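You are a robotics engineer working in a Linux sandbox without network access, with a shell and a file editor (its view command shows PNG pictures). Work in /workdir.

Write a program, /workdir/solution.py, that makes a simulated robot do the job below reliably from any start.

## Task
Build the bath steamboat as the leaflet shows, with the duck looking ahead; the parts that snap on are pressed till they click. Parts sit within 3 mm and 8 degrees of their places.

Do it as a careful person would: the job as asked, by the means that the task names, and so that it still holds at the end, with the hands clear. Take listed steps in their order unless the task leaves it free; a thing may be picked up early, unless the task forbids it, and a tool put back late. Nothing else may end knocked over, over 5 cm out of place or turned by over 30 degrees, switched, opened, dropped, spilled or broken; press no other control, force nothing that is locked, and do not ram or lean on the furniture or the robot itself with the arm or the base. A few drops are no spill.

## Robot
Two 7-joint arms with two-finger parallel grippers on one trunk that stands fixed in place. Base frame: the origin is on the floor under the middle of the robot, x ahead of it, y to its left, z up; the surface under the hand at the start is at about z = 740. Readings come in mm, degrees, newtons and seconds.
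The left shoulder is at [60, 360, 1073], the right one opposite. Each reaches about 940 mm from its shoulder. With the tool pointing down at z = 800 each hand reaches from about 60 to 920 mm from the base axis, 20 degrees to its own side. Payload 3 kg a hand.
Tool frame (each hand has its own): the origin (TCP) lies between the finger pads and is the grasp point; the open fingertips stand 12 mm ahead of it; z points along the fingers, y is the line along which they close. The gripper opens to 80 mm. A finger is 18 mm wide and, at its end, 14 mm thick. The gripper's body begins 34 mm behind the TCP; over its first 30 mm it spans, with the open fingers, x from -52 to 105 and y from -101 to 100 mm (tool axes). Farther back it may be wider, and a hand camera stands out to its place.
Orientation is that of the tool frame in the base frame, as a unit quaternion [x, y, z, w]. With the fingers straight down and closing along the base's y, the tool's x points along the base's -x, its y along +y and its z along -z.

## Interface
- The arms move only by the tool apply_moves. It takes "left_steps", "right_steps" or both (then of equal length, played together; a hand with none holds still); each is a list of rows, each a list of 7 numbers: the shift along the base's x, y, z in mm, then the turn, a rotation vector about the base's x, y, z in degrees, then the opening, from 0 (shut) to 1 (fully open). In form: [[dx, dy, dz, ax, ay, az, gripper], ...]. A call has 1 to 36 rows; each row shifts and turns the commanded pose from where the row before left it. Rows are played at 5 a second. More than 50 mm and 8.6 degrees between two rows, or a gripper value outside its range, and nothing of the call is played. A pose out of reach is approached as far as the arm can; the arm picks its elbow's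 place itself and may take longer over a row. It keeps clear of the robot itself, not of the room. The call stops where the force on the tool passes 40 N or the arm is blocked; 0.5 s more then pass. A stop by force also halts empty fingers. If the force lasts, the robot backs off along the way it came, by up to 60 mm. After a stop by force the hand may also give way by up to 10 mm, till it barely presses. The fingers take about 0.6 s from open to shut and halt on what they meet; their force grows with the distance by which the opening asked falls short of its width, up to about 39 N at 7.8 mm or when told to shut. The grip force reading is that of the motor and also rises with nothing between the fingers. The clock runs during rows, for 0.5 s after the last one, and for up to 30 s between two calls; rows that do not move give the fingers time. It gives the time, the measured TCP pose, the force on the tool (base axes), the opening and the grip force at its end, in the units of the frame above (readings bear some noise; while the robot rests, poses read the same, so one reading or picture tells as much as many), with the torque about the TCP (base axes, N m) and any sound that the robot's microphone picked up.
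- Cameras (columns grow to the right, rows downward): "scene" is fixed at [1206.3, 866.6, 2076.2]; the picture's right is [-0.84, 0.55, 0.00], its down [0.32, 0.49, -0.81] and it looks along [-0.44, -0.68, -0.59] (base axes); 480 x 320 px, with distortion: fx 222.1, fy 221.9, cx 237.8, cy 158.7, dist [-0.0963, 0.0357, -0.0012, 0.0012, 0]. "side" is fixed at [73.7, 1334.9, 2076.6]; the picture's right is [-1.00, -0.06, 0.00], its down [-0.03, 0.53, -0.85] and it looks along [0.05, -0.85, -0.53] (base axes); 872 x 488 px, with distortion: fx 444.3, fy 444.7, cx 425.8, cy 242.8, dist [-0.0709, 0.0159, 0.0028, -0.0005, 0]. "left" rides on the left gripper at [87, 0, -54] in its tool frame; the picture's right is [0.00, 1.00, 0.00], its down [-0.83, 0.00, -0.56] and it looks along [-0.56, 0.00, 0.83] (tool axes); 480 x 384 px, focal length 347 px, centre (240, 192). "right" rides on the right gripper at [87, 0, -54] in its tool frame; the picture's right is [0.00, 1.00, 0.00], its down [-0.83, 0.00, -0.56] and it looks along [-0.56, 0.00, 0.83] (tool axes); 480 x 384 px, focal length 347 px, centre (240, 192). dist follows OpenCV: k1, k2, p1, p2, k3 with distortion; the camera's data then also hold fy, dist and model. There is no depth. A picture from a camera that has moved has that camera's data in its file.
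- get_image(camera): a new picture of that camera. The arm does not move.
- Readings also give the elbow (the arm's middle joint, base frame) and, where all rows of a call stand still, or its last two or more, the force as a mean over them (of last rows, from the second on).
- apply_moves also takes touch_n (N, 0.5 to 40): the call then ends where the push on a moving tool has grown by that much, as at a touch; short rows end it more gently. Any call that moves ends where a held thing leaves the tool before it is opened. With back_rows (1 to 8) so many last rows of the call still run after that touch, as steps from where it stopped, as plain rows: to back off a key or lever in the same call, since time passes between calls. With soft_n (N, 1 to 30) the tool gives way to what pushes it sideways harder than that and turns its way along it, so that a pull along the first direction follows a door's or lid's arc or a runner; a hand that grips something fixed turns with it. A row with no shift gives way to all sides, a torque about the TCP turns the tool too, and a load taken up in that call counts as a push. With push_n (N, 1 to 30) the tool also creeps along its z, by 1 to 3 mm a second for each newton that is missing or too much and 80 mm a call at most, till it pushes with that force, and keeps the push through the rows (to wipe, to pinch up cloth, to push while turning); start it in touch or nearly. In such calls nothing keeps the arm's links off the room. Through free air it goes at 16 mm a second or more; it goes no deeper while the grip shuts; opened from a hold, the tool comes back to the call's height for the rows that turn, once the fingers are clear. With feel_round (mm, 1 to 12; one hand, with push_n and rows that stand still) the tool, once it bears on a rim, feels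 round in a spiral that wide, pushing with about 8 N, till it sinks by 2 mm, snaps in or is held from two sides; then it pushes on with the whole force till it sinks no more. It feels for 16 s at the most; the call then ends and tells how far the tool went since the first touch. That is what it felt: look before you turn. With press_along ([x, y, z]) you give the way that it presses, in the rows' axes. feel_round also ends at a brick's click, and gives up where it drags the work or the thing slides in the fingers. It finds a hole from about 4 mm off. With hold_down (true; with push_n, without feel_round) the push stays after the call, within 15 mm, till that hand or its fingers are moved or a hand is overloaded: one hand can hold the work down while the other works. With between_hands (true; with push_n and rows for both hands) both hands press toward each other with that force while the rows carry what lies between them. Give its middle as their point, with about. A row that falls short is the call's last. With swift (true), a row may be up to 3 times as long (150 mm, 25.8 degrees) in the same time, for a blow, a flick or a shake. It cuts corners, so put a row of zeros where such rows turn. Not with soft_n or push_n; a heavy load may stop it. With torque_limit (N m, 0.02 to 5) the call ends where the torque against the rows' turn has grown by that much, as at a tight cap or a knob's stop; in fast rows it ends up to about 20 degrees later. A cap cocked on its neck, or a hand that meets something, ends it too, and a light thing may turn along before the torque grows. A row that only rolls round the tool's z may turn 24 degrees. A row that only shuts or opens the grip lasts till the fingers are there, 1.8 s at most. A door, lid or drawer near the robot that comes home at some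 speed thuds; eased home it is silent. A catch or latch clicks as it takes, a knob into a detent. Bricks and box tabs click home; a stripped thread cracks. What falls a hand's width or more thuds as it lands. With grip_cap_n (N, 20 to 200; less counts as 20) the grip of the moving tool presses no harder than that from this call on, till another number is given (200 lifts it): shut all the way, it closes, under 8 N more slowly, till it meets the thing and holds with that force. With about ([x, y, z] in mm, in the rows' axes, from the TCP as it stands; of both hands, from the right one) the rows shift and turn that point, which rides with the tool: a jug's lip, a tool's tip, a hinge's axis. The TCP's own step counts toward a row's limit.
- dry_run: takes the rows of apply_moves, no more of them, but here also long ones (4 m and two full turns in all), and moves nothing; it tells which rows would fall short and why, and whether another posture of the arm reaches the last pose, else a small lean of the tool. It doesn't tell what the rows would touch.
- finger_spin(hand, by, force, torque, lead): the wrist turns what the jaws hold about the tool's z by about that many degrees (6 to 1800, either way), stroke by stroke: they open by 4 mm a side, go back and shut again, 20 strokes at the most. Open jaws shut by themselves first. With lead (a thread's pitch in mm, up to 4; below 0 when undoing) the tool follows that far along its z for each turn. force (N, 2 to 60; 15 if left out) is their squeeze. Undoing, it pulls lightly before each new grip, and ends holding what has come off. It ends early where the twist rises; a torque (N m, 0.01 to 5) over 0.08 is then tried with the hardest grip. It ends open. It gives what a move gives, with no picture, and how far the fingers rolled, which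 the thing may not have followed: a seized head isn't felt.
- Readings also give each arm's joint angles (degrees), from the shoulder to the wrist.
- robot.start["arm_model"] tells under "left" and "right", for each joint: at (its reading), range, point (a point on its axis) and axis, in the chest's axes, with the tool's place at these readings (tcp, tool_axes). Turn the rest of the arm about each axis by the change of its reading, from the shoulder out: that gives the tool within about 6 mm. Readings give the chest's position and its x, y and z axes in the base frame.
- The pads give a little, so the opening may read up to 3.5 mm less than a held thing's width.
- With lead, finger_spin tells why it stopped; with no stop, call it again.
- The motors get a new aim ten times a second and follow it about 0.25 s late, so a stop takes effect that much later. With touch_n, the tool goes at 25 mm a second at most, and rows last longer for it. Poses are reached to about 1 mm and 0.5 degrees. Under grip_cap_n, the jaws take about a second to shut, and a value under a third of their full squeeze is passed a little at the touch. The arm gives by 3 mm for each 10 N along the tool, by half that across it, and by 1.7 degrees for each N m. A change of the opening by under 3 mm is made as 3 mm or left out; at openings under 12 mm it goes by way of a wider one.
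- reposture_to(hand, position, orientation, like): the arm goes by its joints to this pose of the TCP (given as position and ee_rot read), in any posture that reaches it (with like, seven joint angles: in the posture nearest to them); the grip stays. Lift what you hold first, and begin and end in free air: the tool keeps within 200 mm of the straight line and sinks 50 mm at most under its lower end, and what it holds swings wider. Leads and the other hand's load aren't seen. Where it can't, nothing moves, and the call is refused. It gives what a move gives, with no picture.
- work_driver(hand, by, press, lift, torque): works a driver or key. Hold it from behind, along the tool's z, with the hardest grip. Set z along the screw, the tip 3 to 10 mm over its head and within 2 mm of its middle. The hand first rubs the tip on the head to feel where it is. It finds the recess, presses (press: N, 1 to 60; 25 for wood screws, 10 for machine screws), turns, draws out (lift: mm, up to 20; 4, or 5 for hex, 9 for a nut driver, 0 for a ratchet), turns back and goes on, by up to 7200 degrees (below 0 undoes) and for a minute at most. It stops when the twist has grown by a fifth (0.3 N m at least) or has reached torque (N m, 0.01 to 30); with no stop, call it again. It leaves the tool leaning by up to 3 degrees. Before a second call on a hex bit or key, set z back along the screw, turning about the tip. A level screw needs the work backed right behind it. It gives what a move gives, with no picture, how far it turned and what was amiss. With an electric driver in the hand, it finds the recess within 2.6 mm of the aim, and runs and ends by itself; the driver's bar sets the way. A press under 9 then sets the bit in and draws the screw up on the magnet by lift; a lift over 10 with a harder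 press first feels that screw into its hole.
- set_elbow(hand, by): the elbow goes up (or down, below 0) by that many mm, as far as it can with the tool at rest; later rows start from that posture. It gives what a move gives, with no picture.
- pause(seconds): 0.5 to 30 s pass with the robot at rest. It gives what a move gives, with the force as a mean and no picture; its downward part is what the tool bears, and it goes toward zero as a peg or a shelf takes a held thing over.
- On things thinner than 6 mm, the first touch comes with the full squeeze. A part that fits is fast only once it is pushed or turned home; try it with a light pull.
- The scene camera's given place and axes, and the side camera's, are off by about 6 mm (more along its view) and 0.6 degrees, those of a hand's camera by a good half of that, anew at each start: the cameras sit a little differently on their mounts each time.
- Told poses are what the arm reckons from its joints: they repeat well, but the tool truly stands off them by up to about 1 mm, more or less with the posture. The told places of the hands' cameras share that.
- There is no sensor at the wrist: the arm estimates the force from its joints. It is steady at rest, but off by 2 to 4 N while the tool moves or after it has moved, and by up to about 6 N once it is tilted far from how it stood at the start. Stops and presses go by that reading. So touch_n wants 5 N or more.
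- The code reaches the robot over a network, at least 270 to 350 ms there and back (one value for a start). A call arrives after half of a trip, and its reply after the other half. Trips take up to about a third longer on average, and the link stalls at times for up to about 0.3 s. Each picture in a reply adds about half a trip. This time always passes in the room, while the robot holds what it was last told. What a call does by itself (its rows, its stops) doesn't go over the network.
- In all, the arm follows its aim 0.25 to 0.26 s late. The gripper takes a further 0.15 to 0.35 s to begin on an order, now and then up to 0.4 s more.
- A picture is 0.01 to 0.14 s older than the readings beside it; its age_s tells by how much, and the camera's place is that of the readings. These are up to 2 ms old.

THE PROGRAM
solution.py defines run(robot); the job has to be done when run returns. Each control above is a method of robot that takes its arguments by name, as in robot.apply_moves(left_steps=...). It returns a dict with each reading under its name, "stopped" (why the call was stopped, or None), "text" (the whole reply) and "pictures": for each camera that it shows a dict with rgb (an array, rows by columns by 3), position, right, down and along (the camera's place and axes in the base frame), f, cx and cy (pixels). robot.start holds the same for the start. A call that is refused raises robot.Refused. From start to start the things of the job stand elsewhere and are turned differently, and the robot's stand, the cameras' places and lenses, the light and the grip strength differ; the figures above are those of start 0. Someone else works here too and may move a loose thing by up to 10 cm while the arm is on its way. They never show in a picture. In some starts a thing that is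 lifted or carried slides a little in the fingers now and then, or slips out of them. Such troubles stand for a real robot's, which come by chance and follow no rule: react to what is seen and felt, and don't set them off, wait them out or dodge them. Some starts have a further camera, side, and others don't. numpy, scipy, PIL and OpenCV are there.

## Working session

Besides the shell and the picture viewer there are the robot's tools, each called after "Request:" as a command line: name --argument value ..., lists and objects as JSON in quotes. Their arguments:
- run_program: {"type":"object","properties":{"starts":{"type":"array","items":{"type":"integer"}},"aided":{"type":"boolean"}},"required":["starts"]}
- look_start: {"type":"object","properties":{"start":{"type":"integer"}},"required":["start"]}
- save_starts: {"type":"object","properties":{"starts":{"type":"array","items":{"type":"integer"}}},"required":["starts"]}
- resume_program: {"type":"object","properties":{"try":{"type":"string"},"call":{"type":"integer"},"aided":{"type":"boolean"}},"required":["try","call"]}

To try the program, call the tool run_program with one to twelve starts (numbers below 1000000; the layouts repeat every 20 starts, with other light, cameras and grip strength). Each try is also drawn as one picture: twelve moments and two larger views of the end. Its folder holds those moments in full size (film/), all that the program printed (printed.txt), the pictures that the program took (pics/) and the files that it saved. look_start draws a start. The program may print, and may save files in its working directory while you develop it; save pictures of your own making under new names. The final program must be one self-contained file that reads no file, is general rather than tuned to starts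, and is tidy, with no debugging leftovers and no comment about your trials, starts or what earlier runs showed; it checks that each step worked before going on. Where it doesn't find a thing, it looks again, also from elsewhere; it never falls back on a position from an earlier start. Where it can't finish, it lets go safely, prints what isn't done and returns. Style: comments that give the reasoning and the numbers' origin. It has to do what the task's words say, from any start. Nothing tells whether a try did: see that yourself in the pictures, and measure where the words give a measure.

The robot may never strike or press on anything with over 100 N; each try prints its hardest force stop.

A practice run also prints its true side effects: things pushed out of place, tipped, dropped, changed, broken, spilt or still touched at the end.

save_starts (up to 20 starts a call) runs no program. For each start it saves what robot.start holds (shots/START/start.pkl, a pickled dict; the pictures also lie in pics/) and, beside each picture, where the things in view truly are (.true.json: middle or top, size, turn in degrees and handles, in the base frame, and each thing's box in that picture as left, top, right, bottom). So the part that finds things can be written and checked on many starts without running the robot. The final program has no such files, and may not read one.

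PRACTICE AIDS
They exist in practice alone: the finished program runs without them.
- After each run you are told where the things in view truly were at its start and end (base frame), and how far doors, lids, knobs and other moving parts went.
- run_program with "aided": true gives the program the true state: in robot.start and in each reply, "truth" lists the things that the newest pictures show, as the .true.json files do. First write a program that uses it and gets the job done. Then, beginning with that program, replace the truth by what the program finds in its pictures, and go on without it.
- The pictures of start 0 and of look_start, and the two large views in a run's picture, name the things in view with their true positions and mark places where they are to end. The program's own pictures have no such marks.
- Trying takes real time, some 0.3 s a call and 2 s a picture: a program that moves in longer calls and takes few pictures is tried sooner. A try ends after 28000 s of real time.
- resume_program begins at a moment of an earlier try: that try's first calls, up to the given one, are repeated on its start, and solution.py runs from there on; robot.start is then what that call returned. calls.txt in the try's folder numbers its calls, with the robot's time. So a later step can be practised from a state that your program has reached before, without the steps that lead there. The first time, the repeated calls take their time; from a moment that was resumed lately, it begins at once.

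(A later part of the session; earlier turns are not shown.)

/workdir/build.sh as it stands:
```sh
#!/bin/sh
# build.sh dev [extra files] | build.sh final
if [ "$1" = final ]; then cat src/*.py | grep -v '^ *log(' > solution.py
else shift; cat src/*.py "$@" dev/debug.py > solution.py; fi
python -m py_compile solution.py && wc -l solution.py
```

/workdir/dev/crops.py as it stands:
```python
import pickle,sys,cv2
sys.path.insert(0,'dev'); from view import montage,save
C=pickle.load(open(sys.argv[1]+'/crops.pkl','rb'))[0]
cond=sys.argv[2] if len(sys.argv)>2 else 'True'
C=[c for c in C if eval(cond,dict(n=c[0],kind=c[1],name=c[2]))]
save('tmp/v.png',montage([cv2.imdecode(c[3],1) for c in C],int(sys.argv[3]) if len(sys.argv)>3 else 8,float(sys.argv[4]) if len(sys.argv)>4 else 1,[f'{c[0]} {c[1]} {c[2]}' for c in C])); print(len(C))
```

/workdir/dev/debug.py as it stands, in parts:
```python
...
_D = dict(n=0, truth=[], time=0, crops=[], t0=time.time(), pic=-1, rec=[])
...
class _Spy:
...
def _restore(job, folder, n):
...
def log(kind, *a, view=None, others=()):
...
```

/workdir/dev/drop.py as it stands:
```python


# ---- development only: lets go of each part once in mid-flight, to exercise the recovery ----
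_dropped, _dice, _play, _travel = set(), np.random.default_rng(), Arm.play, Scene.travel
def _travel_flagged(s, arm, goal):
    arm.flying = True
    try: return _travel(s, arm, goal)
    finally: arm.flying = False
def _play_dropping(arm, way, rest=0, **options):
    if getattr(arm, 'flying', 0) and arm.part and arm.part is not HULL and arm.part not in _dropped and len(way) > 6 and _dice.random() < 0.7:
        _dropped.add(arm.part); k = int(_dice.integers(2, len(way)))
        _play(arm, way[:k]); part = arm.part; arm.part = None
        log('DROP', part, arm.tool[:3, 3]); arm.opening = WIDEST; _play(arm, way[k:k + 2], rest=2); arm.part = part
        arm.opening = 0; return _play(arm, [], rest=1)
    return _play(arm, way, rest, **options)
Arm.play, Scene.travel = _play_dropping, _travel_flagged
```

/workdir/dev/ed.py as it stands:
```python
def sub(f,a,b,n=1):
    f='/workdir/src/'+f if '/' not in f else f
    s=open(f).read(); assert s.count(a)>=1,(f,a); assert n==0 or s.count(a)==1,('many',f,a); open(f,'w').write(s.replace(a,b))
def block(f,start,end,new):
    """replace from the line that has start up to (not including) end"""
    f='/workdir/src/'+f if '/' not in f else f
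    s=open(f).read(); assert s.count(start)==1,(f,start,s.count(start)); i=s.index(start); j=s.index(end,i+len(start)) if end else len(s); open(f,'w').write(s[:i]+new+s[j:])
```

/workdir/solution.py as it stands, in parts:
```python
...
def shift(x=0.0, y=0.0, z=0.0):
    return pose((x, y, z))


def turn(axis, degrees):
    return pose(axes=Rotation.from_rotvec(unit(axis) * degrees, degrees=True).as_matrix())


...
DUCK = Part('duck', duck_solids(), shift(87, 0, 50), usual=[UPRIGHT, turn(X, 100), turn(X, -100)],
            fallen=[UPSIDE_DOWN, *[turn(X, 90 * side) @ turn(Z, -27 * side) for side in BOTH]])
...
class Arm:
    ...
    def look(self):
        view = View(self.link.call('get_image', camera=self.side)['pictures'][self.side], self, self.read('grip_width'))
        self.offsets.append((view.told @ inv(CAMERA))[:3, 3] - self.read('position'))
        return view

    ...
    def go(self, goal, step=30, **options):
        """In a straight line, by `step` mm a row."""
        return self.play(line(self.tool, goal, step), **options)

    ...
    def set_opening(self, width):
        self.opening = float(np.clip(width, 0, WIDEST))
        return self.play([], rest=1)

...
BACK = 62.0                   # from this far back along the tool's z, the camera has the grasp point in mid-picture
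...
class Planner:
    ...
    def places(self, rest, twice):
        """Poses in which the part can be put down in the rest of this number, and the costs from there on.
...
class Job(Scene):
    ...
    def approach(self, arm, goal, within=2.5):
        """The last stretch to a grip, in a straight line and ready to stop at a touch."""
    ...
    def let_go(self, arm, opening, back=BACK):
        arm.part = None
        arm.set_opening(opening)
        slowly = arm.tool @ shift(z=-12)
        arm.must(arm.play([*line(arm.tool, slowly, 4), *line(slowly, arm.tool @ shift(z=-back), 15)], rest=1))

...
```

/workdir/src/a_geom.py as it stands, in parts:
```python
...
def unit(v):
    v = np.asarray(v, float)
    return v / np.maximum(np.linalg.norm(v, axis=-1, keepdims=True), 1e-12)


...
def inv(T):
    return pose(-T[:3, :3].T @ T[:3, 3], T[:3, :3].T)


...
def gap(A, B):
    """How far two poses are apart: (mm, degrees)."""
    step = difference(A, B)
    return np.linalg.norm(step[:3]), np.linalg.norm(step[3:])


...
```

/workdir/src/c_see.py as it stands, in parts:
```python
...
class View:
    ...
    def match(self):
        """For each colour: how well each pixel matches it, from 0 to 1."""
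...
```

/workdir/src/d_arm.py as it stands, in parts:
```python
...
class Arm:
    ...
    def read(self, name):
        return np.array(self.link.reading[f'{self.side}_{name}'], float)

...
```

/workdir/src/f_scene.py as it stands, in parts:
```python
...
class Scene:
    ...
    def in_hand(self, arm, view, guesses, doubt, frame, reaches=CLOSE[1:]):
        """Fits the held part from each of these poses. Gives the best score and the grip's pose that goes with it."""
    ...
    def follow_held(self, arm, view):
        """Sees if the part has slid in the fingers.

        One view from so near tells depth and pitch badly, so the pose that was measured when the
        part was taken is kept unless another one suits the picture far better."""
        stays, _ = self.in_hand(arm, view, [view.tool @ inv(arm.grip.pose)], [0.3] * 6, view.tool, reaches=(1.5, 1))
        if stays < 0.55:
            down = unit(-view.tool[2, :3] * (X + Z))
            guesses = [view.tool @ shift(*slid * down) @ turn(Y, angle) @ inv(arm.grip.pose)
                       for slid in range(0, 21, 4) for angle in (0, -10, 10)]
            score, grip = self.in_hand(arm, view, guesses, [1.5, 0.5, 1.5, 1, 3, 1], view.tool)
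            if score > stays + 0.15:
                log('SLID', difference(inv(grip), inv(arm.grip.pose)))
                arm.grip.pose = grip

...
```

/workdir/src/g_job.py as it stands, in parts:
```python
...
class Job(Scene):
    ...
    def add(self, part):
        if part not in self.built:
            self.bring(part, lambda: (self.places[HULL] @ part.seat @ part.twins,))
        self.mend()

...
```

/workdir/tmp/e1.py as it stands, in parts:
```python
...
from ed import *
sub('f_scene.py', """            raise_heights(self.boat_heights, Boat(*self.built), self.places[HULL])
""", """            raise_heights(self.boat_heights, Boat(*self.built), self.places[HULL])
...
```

View /workdir/tmp/v.png

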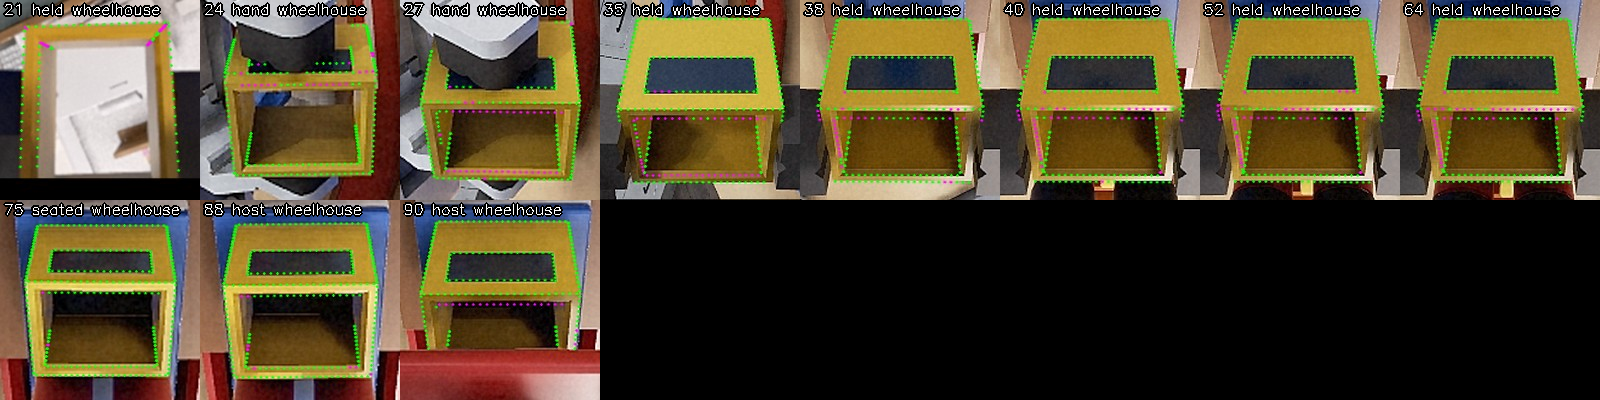

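```bash
cd /workdir && export OPENBLAS_NUM_THREADS=1 && cat > tmp/sl.py <<'EOF'
import glob,re,numpy as np,collections
rows=[]
for f in sorted(glob.glob('runs/02[5-9]_*/log.txt')+glob.glob('runs/03*/log.txt')):
    L=open(f).read().splitlines(); prev=None; lastclose=-9
    for l in L:
        w=l.split()
        if len(w)>2 and w[2]=='close': lastclose=int(w[0]); first=True
        m=re.match(r'\s*(\d+)\s+\d+s held (\w+) (\w) \[(.*?)\] e \[(\d+)\] m0 \| err \[(.*?)\]',l)
        if not m: continue
        n=int(m[1]); d=np.array(m[4].split(),float); err=np.array(m[6].split(),float)
        if first: first=False; prev=n; continue
        if n==prev: rows[-1]['wide']=(d,int(m[5]),err) if rows and rows[-1]['n']==n else None; continue
        prev=n; rows.append(dict(f=f[5:-8],n=n,name=m[2],d=d,e=int(m[5]),err=err))
print(len(rows))
by=collections.defaultdict(list)
for r in rows: by[r['name']].append(r)
for k,R in by.items():
    mv=np.array([np.hypot(r['d'][0],r['d'][2]) for r in R]); e=np.array([r['e'] for r in R])
    print(k,len(R),'move pct50,90,97',np.percentile(mv,[50,90,97]).round(1),'e',np.percentile(e,[5,50]))
print()
seen=set()
for r in rows:
    mv=np.hypot(r['d'][0],r['d'][2])
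    if (mv>0.8 or np.linalg.norm(r['err'])>3) and (r['f'],r['name']) not in seen and r['name'] not in('hull',):
        seen.add((r['f'],r['name'])); print(r['f'],r['n'],r['name'],r['d'][:3],r['e'],r['err'],'WIDE' if r.get('wide') else '', *(r['wide'][0][:3],*r['wide'][1:]) if r.get('wide') else ())
EOF
python tmp/sl.py | cut -c1-170 | head -90
```

```text
1204
hull 49 move pct50,90,97 [0.1 0.5 0.7] e [52.4 60. ]
motor 81 move pct50,90,97 [0.3 0.6 0.8] e [48. 58.]
ballast 100 move pct50,90,97 [0.3 0.4 0.6] e [55. 60.]
wheel 72 move pct50,90,97 [0.1 0.2 0.4] e [64. 67.]
deck 71 move pct50,90,97 [0.1 0.2 0.3] e [62. 66.]
ring 72 move pct50,90,97 [0.1 0.3 0.4] e [67. 71.]
duck 123 move pct50,90,97 [0.3 0.5 0.7] e [56. 64.]
winder 93 move pct50,90,97 [0.2 0.3 0.4] e [38. 57.]
cabin 66 move pct50,90,97 [0.1 0.2 0.4] e [59. 62.]
stack 221 move pct50,90,97 [0.1 0.4 0.6] e [53. 66.]
wheelhouse 76 move pct50,90,97 [0.3 0.5 1.4] e [52.5 63. ]
roof 64 move pct50,90,97 [0.3 0.6 0.6] e [48.15 57.  ]
mast 116 move pct50,90,97 [0.1 0.2 0.4] e [54. 64.]

025_start13 68 motor [ 0.1  0.1 -0.2] 56 [-0.   2.6  1.5] 
025_start13 212 duck [-0.6 -0.1  0.8] 58 [0.1 0.5 1.1] 
025_start16 64 motor [ 0.6 -0.  -0.5] 54 [-0.9  1.6  2.4] WIDE [ 1.7  0.  -1.5] 56 [-0.9  2.7  3.4]
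025_start16 556 mast [ 0.   0.  -0.1] 57 [0.8 1.9 2.7] 
025_start17 338 stack [0.2 0.3 0.4] 28 [-5.2  3.7 -0.1] WIDE [-2.2  1.2  0.1] 44 [-4.4  5.8  1.4]
025_start17 460 wheelhouse [-0.4  0.1 -0.3] 36 [-1.1 -0.6  5.5] WIDE [-0.6  0.1  5.3] 64 [-1.1 -0.5 -0.1]
026_start15 325 winder [0.1 0.1 0.1] 38 [ 1.  -4.  -2.2] WIDE [-2.   0.3 -1.5] 55 [ 0.9 -1.8 -0.5]
026_start15 491 stack [-0.  -0.1  0.1] 69 [ 0.3 -1.9 -2.8] 
026_start18 82 motor [0.7 0.  0.8] 58 [-0.5 -1.1  0.9] 
026_start19 89 ballast [ 0.1 -0.  -0.1] 62 [-2.5 -0.9  1.6] 
026_start2 304 winder [-0.1  0.  -0. ] 61 [ 3.2 -3.7  0. ] 
026_start3 248 winder [0.3 0.1 0.3] 36 [ 3.3  0.6 -0.9] WIDE [ 5.3 -1.9 -1.5] 42 [ 1.7  4.2 -5. ]
026_start3 293 cabin [-0.3  0.3  0.2] 32 [ 1.1 -0.2  4.2] WIDE [-0.1  0.1  4.2] 62 [0.9 0.1 0.2]
026_start3 326 stack [ 0.3  0.1 -0.3] 69 [ 0.  -3.   1.1] 
026_start3 448 wheelhouse [-0.3  0.1  0.4] 59 [-0.4 -3.   0.9] 
027_start11 85 motor [ 0.4 -0.3 -0.3] 26 [ 0.5  0.2 19.9] WIDE [ 0.5  0.2 12.4] 48 [1.  0.3 7.2]
027_start11 136 ballast [0.9 0.  1.2] 62 [1.  0.6 1.5] 
027_start18 92 ballast [0.8 0.  1.4] 59 [1.4 2.1 0.9] 
027_start18 365 stack [-0.  -0.2 -0.1] 36 [-0.2 -0.7 11.1] WIDE [ 1.2  0.2 10.8] 73 [ 0.2 -0.3  0.2]
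027_start18 491 wheelhouse [-0.4 -0.   0.1] 37 [ 0.4 -0.8  4. ] WIDE [-0.6 -0.   3.8] 69 [ 0.5 -0.5  0.2]
027_start18 549 mast [-0. -0. -0.] 74 [ 2.2 -3.1 -1.6] 
027_start6 91 motor [0.2 1.  0.8] 20 [ 0.6  2.  20. ] WIDE [ 1.3  1.3 15.6] 40 [0.7 3.1 5.2]
027_start6 143 ballast [0.  0.1 0.3] 41 [-0.4  1.1  3. ] WIDE [1.  0.  1.6] 59 [0.1 2.  1.7]
027_start6 321 winder [ 0.4 -0.1  0.7] 22 [-1.1  0.7  2. ] WIDE [ 1.6 -0.1  2. ] 61 [-1.1  0.2  0.3]
027_start6 363 cabin [-0.1  0.3  0.7] 32 [-0.3  1.5  3.2] WIDE [0.1 0.1 2.8] 60 [-0.5  1.6  1.1]
027_start6 476 stack [ 0.1 -0.2 -0. ] 52 [0.6 0.3 8.9] WIDE [ 1.8 -0.2  7. ] 66 [1.3 1.9 1.8]
027_start6 542 wheelhouse [-0.3  0.  -0.3] 41 [ 0.6 -0.3  4.3] WIDE [-0.1  0.   3.4] 67 [ 0.5 -0.5  0.5]
027_start8 321 stack [-0.3  0.2 -0.4] 35 [ 0.9 -0.8 10.1] WIDE [4.7 0.1 4.5] 70 [-1.9 -0.8  3.6]
027_start8 522 mast [-0.  0.  0.] 47 [-0.8 -2.1  4.9] WIDE [0.3 0.1 4.3] 73 [-0.6 -1.5  0.6]
028_start38 279 winder [ 0.1 -0.   0. ] 38 [-2.8 -3.4  2.1] WIDE [-0.5  0.1 -0.3] 56 [-2.7 -2.8  2.4]
028_start38 354 stack [-0.1  0.   0. ] 73 [-2.9 -0.8  0.8] 
028_start47 258 winder [ 0.   0.1 -0.1] 40 [ 0.4 -2.6  1.8] WIDE [-0.2  0.  -0.5] 51 [ 0.4 -2.3  2.2]
028_start47 425 stack [-0.  0. -0.] 70 [ 0.9 -3.   0.3] 
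028_start47 501 roof [-0.4  0.1  0.3] 56 [ 3.4  0.3 -0.7] 
029_start20 295 ring [-0.1 -0.2 -0.2] 24 [ 0.4 -1.1  5.1] WIDE [-0.4  0.   5.1] 75 [ 0.6 -0.7 -0.1]
029_start21 180 wheel [ 0.3 -0.   1.1] 51 [-1.1 -1.4  1.6] WIDE [ 1.1 -0.4  2.8] 69 [-0.9 -0.6 -0.2]
029_start21 467 stack [ 0.2 -0.   0.1] 71 [-2.5  2.1  0.7] 
029_start24 145 wheel [0.2 0.1 0.9] 32 [ 0.6 -2.6  5.6] WIDE [ 3.3 -0.2  5.8] 67 [0.4 0.3 0.5]
029_start24 266 duck [-0.6 -0.1  0.7] 65 [1.1 1.7 1. ] 
029_start24 338 winder [0.2 0.  0.1] 57 [0.7 4.2 4.5] 
030_start20 38 wheelhouse [-0.1 -0.   1.5] 60 [-0.6 -1.   1.8] 
```

```bash
cd /workdir && cat > tmp/e2.py <<'EOF'
import sys; sys.path.insert(0,'dev')
from ed import *
block('f_scene.py', "        One view from so near tells depth and pitch badly", "            down = unit(", '''        One view from so near tells depth and pitch badly, so the pose that was measured when the part
        was taken is kept unless another one suits the picture far better, or the picture pulls hard at it."""
        stays, grip = self.in_hand(arm, view, [view.tool @ inv(arm.grip.pose)], [0.3] * 6, view.tool, reaches=(1.5, 1))
        pulled = gap(inv(grip), inv(arm.grip.pose))[0] > 1.1
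        if stays < 0.55 or pulled:
''')
sub('f_scene.py', "            if score > stays + 0.15:", "            if score > stays + (0.02 if pulled else 0.15):")
EOF
python tmp/e2.py && grep -n '.\{121,\}' src/*.py | grep -v ': *log('; ./build.sh dev dev/drop.py
```

```text
2525 solution.py
```

Request:
run_program --starts '[23,25,26,30]' --aided true

```text
start 23: the program ran to its end; ended at 2050 s after 858 calls; force stops 0; side effects: none; picture: runs/031_start23/film.png
truly, at the start (base frame, mm): boat hull middle [769.0, -2.0, 760.0], turned -98.0 degrees; ballast bar middle [698.0, 405.0, 752.0], turned -144.0 degrees; clockwork motor middle [710.0, 285.0, 767.0], turned -90.0 degrees; paddle wheel middle [780.0, 374.0, 770.0], turned -90.0 degrees; flag mast middle [863.0, -330.0, 746.0], turned -87.0 degrees; life ring middle [783.0, -450.0, 745.0], turned -62.0 degrees; wing winder middle [720.0, 236.0, 750.0], turned -167.0 degrees; boat deck middle [637.0, 302.0, 759.0], turned -90.0 degrees; boat cabin middle [806.0, 224.0, 764.0], turned -21.0 degrees; smokestack middle [829.0, -210.0, 753.0], turned 179.0 degrees; smokestack middle [837.0, -282.0, 753.0], turned 2.0 degrees; wheelhouse middle [773.0, -215.0, 758.0], turned 34.0 degrees; wheelhouse roof middle [562.0, -297.0, 754.0], turned 24.0 degrees; duck captain middle [700.0, -368.0, 756.0], turned 104.0 degrees; boat fittings tray middle [715.0, 305.0, 746.0], turned -90.0 degrees; boat tray middle [715.0, -285.0, 749.0], turned -90.0 degrees
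truly, at the end (base frame, mm): boat hull middle [625.0, 19.0, 760.0], turned -90.0 degrees; ballast bar middle [625.0, -11.0, 754.0], turned -89.0 degrees; clockwork motor middle [625.0, 63.0, 769.0], turned -90.0 degrees; paddle wheel middle [626.0, 125.0, 770.0], turned 90.0 degrees; flag mast middle [624.0, -12.0, 877.0], turned -89.0 degrees; life ring middle [625.0, -69.0, 784.0], turned -90.0 degrees; wing winder middle [625.0, 63.0, 796.0], turned 88.0 degrees; boat deck middle [625.0, -33.0, 785.0], turned -90.0 degrees; boat cabin middle [625.0, -5.0, 800.0], turned -89.0 degrees; smokestack middle [637.0, 16.0, 831.0], turned -97.0 degrees; smokestack middle [613.0, 16.0, 831.0], turned -157.0 degrees; wheelhouse middle [625.0, -23.0, 823.0], turned -90.0 degrees; wheelhouse roof middle [625.0, -23.0, 843.0], turned 91.0 degrees; duck captain middle [625.0, -71.0, 811.0], turned -104.0 degrees
Mishap: the motor has slipped out of the fingers.
Mishap: the ballast has slipped out of the fingers.
Mishap: the wheel has slipped out of the fingers.
Mishap: the deck has slipped out of the fingers.
Mishap: the ring has slipped out of the fingers.
Mishap: the duck has slipped out of the fingers.
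Mishap: the winder has slipped out of the fingers.
Mishap: the cabin has slipped out of the fingers.
Mishap: the stack has slipped out of the fingers.
Mishap: the stack has slipped out of the fingers.
Mishap: the wheelhouse has slipped out of the fingers.
Mishap: the roof has slipped out of the fingers.
Mishap: the roof does not sit in the fingers as it was taken.
Mishap: the mast has slid too far in the fingers.
Mishap: the mast has slipped out of the fingers.
The boat is built.

start 25: the program ran to its end; ended at 1935 s after 848 calls; force stops 0; side effects: none; picture: runs/031_start25/film.png
truly, at the start (base frame, mm): boat hull middle [703.0, -91.0, 760.0], turned -72.0 degrees; ballast bar middle [704.0, 268.0, 752.0], turned -90.0 degrees; clockwork motor middle [703.0, 183.0, 767.0], turned -90.0 degrees; paddle wheel middle [774.0, 271.0, 770.0], turned -90.0 degrees; flag mast middle [923.0, -481.0, 745.0], turned -34.0 degrees; life ring middle [604.0, -361.0, 749.0], turned 131.0 degrees; wing winder middle [703.0, 118.0, 758.0], turned -90.0 degrees; boat deck middle [630.0, 200.0, 759.0], turned -90.0 degrees; boat cabin middle [894.0, 199.0, 760.0], turned -103.0 degrees; smokestack middle [859.0, -294.0, 749.0], turned -93.0 degrees; smokestack middle [866.0, -356.0, 749.0], turned -116.0 degrees; wheelhouse middle [710.0, -314.0, 758.0], turned -94.0 degrees; wheelhouse roof middle [663.0, -401.0, 756.0], turned -50.0 degrees; duck captain middle [711.0, -474.0, 756.0], turned 28.0 degrees; boat fittings tray middle [708.0, 203.0, 746.0], turned -90.0 degrees
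truly, at the end (base frame, mm): boat hull middle [624.0, -82.0, 760.0], turned -90.0 degrees; ballast bar middle [623.0, -112.0, 754.0], turned -90.0 degrees; clockwork motor middle [624.0, -38.0, 769.0], turned -90.0 degrees; paddle wheel middle [624.0, 24.0, 770.0], turned -90.0 degrees; flag mast middle [623.0, -114.0, 877.0], turned -90.0 degrees; life ring middle [622.0, -169.0, 784.0], turned 89.0 degrees; wing winder middle [624.0, -38.0, 796.0], turned -89.0 degrees; boat deck middle [623.0, -134.0, 785.0], turned -91.0 degrees; boat cabin middle [623.0, -106.0, 800.0], turned -91.0 degrees; smokestack middle [612.0, -85.0, 831.0], turned 158.0 degrees; smokestack middle [636.0, -85.0, 831.0], turned -7.0 degrees; wheelhouse middle [623.0, -124.0, 823.0], turned -91.0 degrees; wheelhouse roof middle [623.0, -124.0, 843.0], turned 90.0 degrees; duck captain middle [623.0, -171.0, 811.0], turned -90.0 degrees; boat tray middle [706.0, -384.0, 749.0], turned -94.0 degrees
truly, parts that move: brown carton left bottom flap turns from 90 (shut) to 0 (open) degrees: 0 at the start, 0 to 0 on the way, 0 at the end
Mishap: the motor has slipped out of the fingers.
Mishap: the ballast has slipped out of the fingers.
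Mishap: the deck has slipped out of the fingers.
Mishap: the ring has slipped out of the fingers.
Mishap: the duck has slipped out of the fingers.
Mishap: the cabin has slipped out of the fingers.
Mishap: the stack has slipped out of the fingers.
Mishap: the stack has slipped out of the fingers.
Mishap: the wheelhouse has slipped out of the fingers.
Mishap: the roof has slipped out of the fingers.
Mishap: the mast has slipped out of the fingers.
The boat is built.

start 26: the program ran to its end; ended at 1917 s after 829 calls; force stops 0; side effects: none; picture: runs/031_start26/film.png
truly, at the start (base frame, mm): boat hull middle [696.0, -5.0, 760.0], turned -125.0 degrees; ballast bar middle [552.0, 363.0, 748.0], turned 14.0 degrees; clockwork motor middle [710.0, 285.0, 767.0], turned -90.0 degrees; paddle wheel middle [780.0, 374.0, 770.0], turned -90.0 degrees; flag mast middle [824.0, -340.0, 749.0], turned 2.0 degrees; life ring middle [665.0, -273.0, 749.0], turned -5.0 degrees; wing winder middle [594.0, 155.0, 746.0], turned 20.0 degrees; boat deck middle [637.0, 302.0, 759.0], turned -90.0 degrees; boat cabin middle [787.0, 292.0, 764.0], turned 144.0 degrees; smokestack middle [862.0, -134.0, 749.0], turned -69.0 degrees; smokestack middle [899.0, -238.0, 749.0], turned 14.0 degrees; wheelhouse middle [611.0, -274.0, 758.0], turned 95.0 degrees; wheelhouse roof middle [690.0, -368.0, 756.0], turned 106.0 degrees; duck captain middle [656.0, -447.0, 752.0], turned -89.0 degrees; boat tray middle [715.0, -285.0, 749.0], turned -90.0 degrees; boat fittings tray middle [716.0, 305.0, 746.0], turned -90.0 degrees
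truly, at the end (base frame, mm): boat hull middle [647.0, -22.0, 760.0], turned -118.0 degrees; ballast bar middle [634.0, -48.0, 754.0], turned -118.0 degrees; clockwork motor middle [668.0, 17.0, 769.0], turned 62.0 degrees; paddle wheel middle [697.0, 73.0, 770.0], turned 62.0 degrees; flag mast middle [632.0, -50.0, 877.0], turned -118.0 degrees; life ring middle [607.0, -98.0, 784.0], turned -118.0 degrees; wing winder middle [668.0, 17.0, 796.0], turned 61.0 degrees; boat deck middle [623.0, -67.0, 785.0], turned -118.0 degrees; boat cabin middle [636.0, -43.0, 800.0], turned -118.0 degrees; smokestack middle [656.0, -30.0, 831.0], turned -34.0 degrees; smokestack middle [635.0, -19.0, 831.0], turned 129.0 degrees; wheelhouse middle [627.0, -59.0, 823.0], turned 61.0 degrees; wheelhouse roof middle [627.0, -59.0, 843.0], turned 61.0 degrees; duck captain middle [605.0, -100.0, 811.0], turned -120.0 degrees
Mishap: the ballast has slipped out of the fingers.
Mishap: the wheel has slipped out of the fingers.
Mishap: the deck has slipped out of the fingers.
Mishap: the ring has slipped out of the fingers.
Mishap: the fingers have closed to 44 mm, not on the duck.
Mishap: the duck has slipped out of the fingers.
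Mishap: the winder has slipped out of the fingers.
Mishap: the stack has slipped out of the fingers.
Mishap: the stack has slipped out of the fingers.
Mishap: the mast does not sit right.
The boat is built.

start 30: the program ran to its end; ended at 2146 s after 912 calls; force stops 0; side effects: none; picture: runs/031_start30/film.png
truly, at the start (base frame, mm): boat hull middle [748.0, -30.0, 760.0], turned 156.0 degrees; ballast bar middle [760.0, 370.0, 752.0], turned -90.0 degrees; clockwork motor middle [760.0, 285.0, 767.0], turned -90.0 degrees; paddle wheel middle [830.0, 374.0, 770.0], turned -90.0 degrees; flag mast middle [859.0, -330.0, 749.0], turned 83.0 degrees; life ring middle [612.0, -279.0, 745.0], turned -99.0 degrees; wing winder middle [667.0, 151.0, 746.0], turned -132.0 degrees; boat deck middle [687.0, 302.0, 759.0], turned -90.0 degrees; boat cabin middle [840.0, 250.0, 764.0], turned -90.0 degrees; smokestack middle [934.0, -285.0, 749.0], turned -51.0 degrees; smokestack middle [880.0, -259.0, 753.0], turned 163.0 degrees; wheelhouse middle [777.0, -257.0, 758.0], turned 57.0 degrees; wheelhouse roof middle [669.0, -386.0, 756.0], turned -112.0 degrees; duck captain middle [741.0, -390.0, 756.0], turned 65.0 degrees; boat fittings tray middle [765.0, 305.0, 746.0], turned -90.0 degrees; boat tray middle [765.0, -285.0, 749.0], turned -90.0 degrees
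truly, at the end (base frame, mm): boat hull middle [687.0, -21.0, 760.0], turned -117.0 degrees; ballast bar middle [673.0, -47.0, 754.0], turned 63.0 degrees; clockwork motor middle [706.0, 18.0, 769.0], turned -117.0 degrees; paddle wheel middle [735.0, 74.0, 770.0], turned 63.0 degrees; flag mast middle [673.0, -48.0, 877.0], turned -116.0 degrees; life ring middle [647.0, -99.0, 784.0], turned -27.0 degrees; wing winder middle [706.0, 18.0, 796.0], turned -115.0 degrees; boat deck middle [663.0, -67.0, 785.0], turned -117.0 degrees; boat cabin middle [676.0, -42.0, 800.0], turned -117.0 degrees; smokestack middle [696.0, -29.0, 831.0], turned -50.0 degrees; smokestack middle [675.0, -18.0, 831.0], turned 130.0 degrees; wheelhouse middle [668.0, -59.0, 823.0], turned 63.0 degrees; wheelhouse roof middle [668.0, -59.0, 843.0], turned 63.0 degrees; duck captain middle [646.0, -101.0, 811.0], turned -119.0 degrees
Mishap: the motor has slipped out of the fingers.
Mishap: the motor has slipped out of the fingers.
Mishap: the ballast has slipped out of the fingers.
Mishap: the deck has slipped out of the fingers.
Mishap: the ring has slipped out of the fingers.
Mishap: the ring is not to be seen.
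Mishap: the duck has slipped out of the fingers.
Mishap: the fingers have closed to 26 mm, not on the duck.
Mishap: the winder has slipped out of the fingers.
Mishap: the stack has slipped out of the fingers.
Mishap: the wheelhouse has slipped out of the fingers.
Mishap: the roof has slipped out of the fingers.
Mishap: the mast has slipped out of the fingers.
The boat is built.
```

```bash
cd /workdir && grep -n "duck" runs/031_start23/log.txt | cut -c1-175 | head -60; python dev/crops.py runs/031_start23 "name=='duck'" 8
```

```text
178:289  638s plan duck r hand c7.0 w36 tilt13 tw0 at [ 682. -375.  761.] real 735s
181:291  646s follow duck r [ 0.   0.2 -0.6 -4.9 -4.4  1.2] e [61 59 67] m88 | err [ 0.6 -0.  -0.1] yaw -0 tilt 97/99
182:291  646s plan duck r hand c7.7 w36 tilt14 tw0 at [ 681. -375.  760.] real 745s
185:293  653s follow duck r [-0.1  0.2 -0.8 -0.1 -0.2  0. ] e [61 61 59 67] m87 | err [ 0.5  0.1 -0.2] yaw -0 tilt 97/99
188:300  666s held duck r [-0.1  0.   0.3 -0.   0.7 -0.3] e [62] m0 | err [0.7 0.4 0.4] yaw -0 tilt 98/99
189:302  669s held duck r [-0.2 -0.1  0.   0.   0.2  0. ] e [65] m0 | err [0.7 0.4 0.8] yaw -0 tilt 98/99
190:302  669s plan duck r hand c5.0 w36 tilt14 tw1 at [ 681. -374.  800.] real 768s
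191:303  675s DROP duck [ 712.3 -150.3  843.4]
192:305  678s TROUBLE the duck has slipped out of the fingers
194:313  704s sought duck r [0. 0. 0. 0. 0. 0.] e [69] m0 | err [ 1.5 -0.   1.7] yaw -0 tilt 95/99
195:313  704s found duck [717.4 -12.5 755.4] [ 0.   1.  -0.1] 1
196:313  704s plan duck l hand c8.7 w36 tilt18 tw0 at [717. -12. 755.] real 815s
199:321  735s follow duck l [-2.5  0.  -1.8 13.1 -2.8 -0.5] e [67 72] m94 | err [-1.  -0.  -0.1] yaw -0 tilt 101/99
200:321  735s plan duck r hand c7.0 w36 tilt16 tw0 at [715. -13. 757.] real 844s
203:325  755s follow duck r [ 1.3  0.2 -0.8  0.3  1.   0.3] e [65 68 72] m93 | err [ 0.3  0.2 -0.5] yaw -0 tilt 100/99
206:331  766s held duck r [ 0.4  0.3 -0.1 -0.3 -0.5 -1.6] e [71] m0 | err [ 0.7  0.2 -0.2] yaw 2 tilt 100/99
207:333  769s held duck r [ 0.1 -0.1  0.2  0.   0.1  0.2] e [69] m0 | err [ 0.9 -0.6 -0.3] yaw 1 tilt 100/99
208:333  769s plan duck r hand c4.5 w36 tilt17 tw2 at [716. -12. 795.] real 878s
209:335  776s held duck r [-0.4  0.   0.5  0.   0.2  0.2] e [61] m0 | err [-0.2  0.5  0.3] yaw -0 tilt 41/40
210:338  786s hand duck l [-0.9  0.1  0.2  0.2  2.1 -0.5] e [62 64] m0 | err [-0.4 -0.4  0. ] yaw -1 tilt 41/40
211:341  790s hand duck l [-1.1 -0.5  0.   0.2  2.3  0.7] e [57 63] m0 | err [-0.7 -1.  -0.2] yaw 0 tilt 41/40
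214:348  806s held duck l [-1.   0.4 -0.3  0.6  0.9  1.2] e [63] m0 | err [-1.5 -0.4  0.7] yaw 0 tilt 40/40
215:348  806s plan duck l home c0.1 w27 tilt40 tw0 at [ 657. -246.  849.] real 926s
216:350  812s held duck l [-0.2 -0.9 -0.  -0.1  0.2  0. ] e [48] m0 | err [-0.5 -1.4  0.4] yaw 14 tilt 1/6
217:350  812s held duck l [-1.1 -0.9  0.6  0.3  3.   0.5] e [53] m0 | err [-0.6 -2.3 -0.1] yaw 14 tilt 3/6
220:353  816s held duck l [-0.3 -0.9 -0.  -0.1  0.2  0. ] e [48] m0 | err [-0.7 -1.   0.2] yaw 15 tilt 0/5
221:353  816s held duck l [-1.4 -0.9  0.8  0.6  3.3  0.6] e [55] m0 | err [-0.6 -2.2 -0.5] yaw 14 tilt 3/5
224:356  823s peck duck 3.3 [ 1.2 -1.3  0.9]
226:362  831s press duck 1.1 [ 0.6 -2.   2.9] True -1
228:365  835s seated duck l [ -0.   -1.7  -1.9   0.8  -0.1 -12.7] e [62] m0 | err [ 0.5 -2.7 -3.8] yaw 1 tilt 1/0
18
```

View /workdir/tmp/v.png

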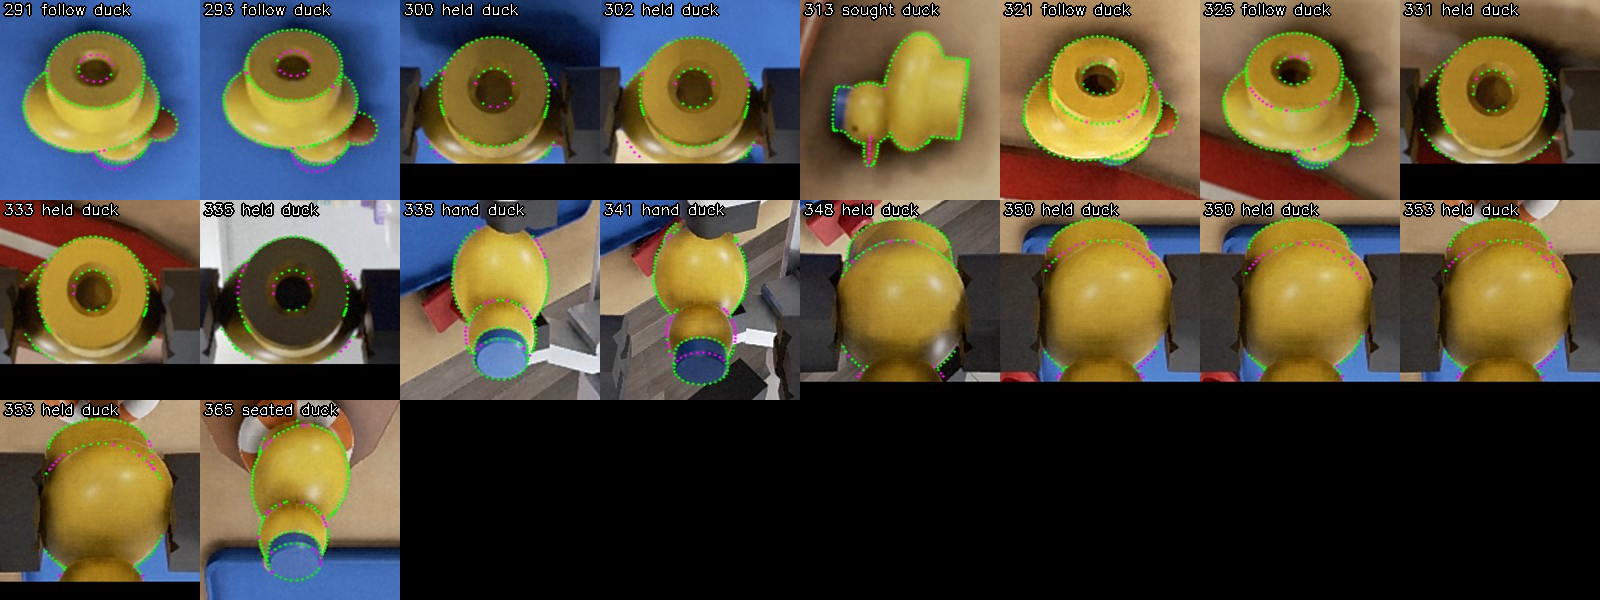

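```bash
cd /workdir
for p in duck winder mast; do echo $p; grep -h " seated $p" runs/02[4-9]_*/log.txt runs/03*/log.txt | sed -E 's/.*\[(.*)\] e \[(.*)\] m0 \| err.*yaw (-?[0-9]+).*/\1 \/ \3/' | awk '{printf "%s(%s) ", $6, $NF}'; echo; done
cat > dev/res.py <<'EOF'


# ---- development only: go on from a saved state ----
def run(robot):
    robot = _Spy(robot)
    job = Job(robot)
    _restore(job, '/workdir/runs/031_start23', 366)
    arm = job.arms[0]; arm.opening = 41
    def show(tag):
        arm.look(); print(tag, [(t['name'][:6], np.round(t['centre']).tolist(), t['yaw']) for t in _D['truth'] if t['name'] in ('boat hull', 'duck captain')], arm.read('ft_torque'), arm.read('grip_width'))
    show('start')
    above = arm.tool; goal = above @ shift(z=BACK)
    goal = shift(*(job.places[DUCK][:3, 3] - goal[:3, 3]) * (X + Y)) @ goal
    job.approach(arm, goal); arm.set_opening(0); show('closed')
    at = shift(*job.places[DUCK][:3, 3])
    for k in range(4):
        arm.go(at @ turn(Z, 5) @ inv(at) @ arm.tool, rest=1); show(f'turn{k}')
    job.let_go(arm, 41); show('end')
EOF
./build.sh dev; cat src/*.py dev/debug.py dev/res.py > solution.py; python -m py_compile solution.py
```

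```text
duck
-2.3(-0) 2.1(-1) -0.5(-1) 0.5(-1) 1.1(0) -1.1(-1) 1.3(1) -2.5(1) 0.(-1) -0.6(0) 0.7(0) 0.6(1) -1.(-0) 0.1(1) -0.9(3) -0.(0) 1.1(2) -1.4(1) -3.(-0) 1.9(1) -3.2(-2) -0.1(1) -0.1(0) -0.8(-0) -2.3(-1) -12.7(1) 0.5(-1) -0.1(2) -0.3(1) 
winder
0.7(1) 3.1(1) 0.5(1) 0.1(-0) -1.2(-0) -1.(-0) 1.4(1) 1.4(1) -0.6(-1) 0.(-1) 0.3(1) 0.(-1) -0.1(1) 0.7(0) 0.(0) -1.2(-1) -2.1(-4) 1.8(2) -0.7(-1) -0.4(-1) 0.9(1) -2.9(-2) 0.8(1) -2.5(-2) 0.5(0) -0.(2) 0.7(-0) 0.1(1) 1.8(-0) 
mast
-0.(0) -0.1(-0) 0.1(0) -0.7(-1) 1.7(0) 0.7(-1) -1.(0) -1.4(-0) -1.4(-0) -1.7(-1) 0.4(-0) 0.1(-1) -1.3(-0) -1.6(-0) 12.8(1) 12.6(0) -4.4(0) -4.5(-0) -4.1(0) -4.(0) 0.8(0) 0.2(-1) -0.4(-1) -0.7(-1) -0.6(-0) -1.1(-1) -1.6(-0) -1.3(-0) 6.(4) 1.7(-1) 1.8(-1) -2.6(-0) -2.7(-0) -2.3(-0) 0.5(-0) 1.(0) -5.7(-1) -5.7(-1) -0.1(-0) -0.2(-0) -0.1(-0) -1.3(-0) -1.8(-1) -1.9(-1) -1.8(-1) -2.(-1) -1.1(-0) -1.6(-1) -0.3(0) -0.7(-0) 7.5(20) -14.(-1) 1.1(0) 1.2(0) 0.1(1) -0.2(0) -0.3(0) -0.9(-0) 0.(1) 2.6(1) 2.1(0) -0.2(-0) 0.6(-0) 1.1(-0) 1.5(1) 0.5(-0) 9.4(20) -10.8(-1) -0.1(-1) 0.4(-0) 0.4(-1) 0.8(-0) 
2509 solution.py
```

Request:
resume_program --try "031_start23" --call 365 --aided true

```text
start 23: the program ran to its end; ended at 859 s after 18 calls; force stops 0; side effects: none; picture: runs/032_start23/film.png
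truly, at the start (base frame, mm): boat hull middle [769.0, -2.0, 760.0], turned -98.0 degrees; ballast bar middle [698.0, 405.0, 752.0], turned -144.0 degrees; clockwork motor middle [710.0, 285.0, 767.0], turned -90.0 degrees; paddle wheel middle [780.0, 374.0, 770.0], turned -90.0 degrees; flag mast middle [863.0, -330.0, 746.0], turned -87.0 degrees; life ring middle [783.0, -450.0, 745.0], turned -62.0 degrees; wing winder middle [720.0, 236.0, 750.0], turned -167.0 degrees; boat deck middle [637.0, 302.0, 759.0], turned -90.0 degrees; boat cabin middle [806.0, 224.0, 764.0], turned -21.0 degrees; smokestack middle [829.0, -210.0, 753.0], turned 179.0 degrees; smokestack middle [837.0, -282.0, 753.0], turned 2.0 degrees; wheelhouse middle [773.0, -215.0, 758.0], turned 34.0 degrees; wheelhouse roof middle [562.0, -297.0, 754.0], turned 24.0 degrees; duck captain middle [700.0, -368.0, 756.0], turned 104.0 degrees; boat fittings tray middle [715.0, 305.0, 746.0], turned -90.0 degrees; boat tray middle [715.0, -285.0, 749.0], turned -90.0 degrees
truly, at the end (base frame, mm): boat hull middle [592.0, 13.0, 760.0], turned -70.0 degrees; ballast bar middle [602.0, -14.0, 754.0], turned -69.0 degrees; clockwork motor middle [577.0, 54.0, 769.0], turned -70.0 degrees; paddle wheel middle [557.0, 114.0, 770.0], turned 110.0 degrees; flag mast middle [863.0, -330.0, 746.0], turned -88.0 degrees; life ring middle [623.0, -69.0, 784.0], turned -70.0 degrees; wing winder middle [720.0, 236.0, 750.0], turned -167.0 degrees; boat deck middle [610.0, -35.0, 785.0], turned -70.0 degrees; boat cabin middle [806.0, 224.0, 764.0], turned -21.0 degrees; smokestack middle [829.0, -210.0, 753.0], turned 179.0 degrees; smokestack middle [837.0, -282.0, 753.0], turned 2.0 degrees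; wheelhouse middle [773.0, -215.0, 758.0], turned 34.0 degrees; wheelhouse roof middle [562.0, -297.0, 754.0], turned 23.0 degrees; duck captain middle [623.0, -70.0, 811.0], turned -84.0 degrees; boat tray middle [715.0, -285.0, 749.0], turned -90.0 degrees; steamboat leaflet middle [981.0, -11.0, 873.0], turned -85.0 degrees
start [('boat h', [622.0, 19.0, 760.0], -90.0), ('duck c', [622.0, -70.0, 811.0], -104.0)] [ 0.2 -0.2 -0.1] 41.2
closed [('boat h', [622.0, 19.0, 760.0], -90.0), ('duck c', [622.0, -70.0, 811.0], -104.0)] [0.4 0.4 0. ] 25.7
turn0 [('boat h', [615.0, 19.0, 760.0], -85.0), ('duck c', [622.0, -69.0, 811.0], -100.0)] [ 0.4  0.2 -0.2] 25.7
turn1 [('boat h', [606.0, 18.0, 760.0], -80.0), ('duck c', [622.0, -70.0, 811.0], -94.0)] [ 0.2  0.  -0.1] 25.4
turn2 [('boat h', [600.0, 16.0, 760.0], -75.0), ('duck c', [623.0, -70.0, 811.0], -89.0)] [ 0.2  0.1 -0.1] 25.4
turn3 [('boat h', [592.0, 13.0, 760.0], -70.0), ('duck c', [623.0, -70.0, 811.0], -84.0)] [ 0.2 -0.  -0.1] 25.4
end [('boat h', [592.0, 13.0, 760.0], -70.0), ('duck c', [623.0, -70.0, 811.0], -84.0)] [ 0.2  0.2 -0. ] 40.6
```

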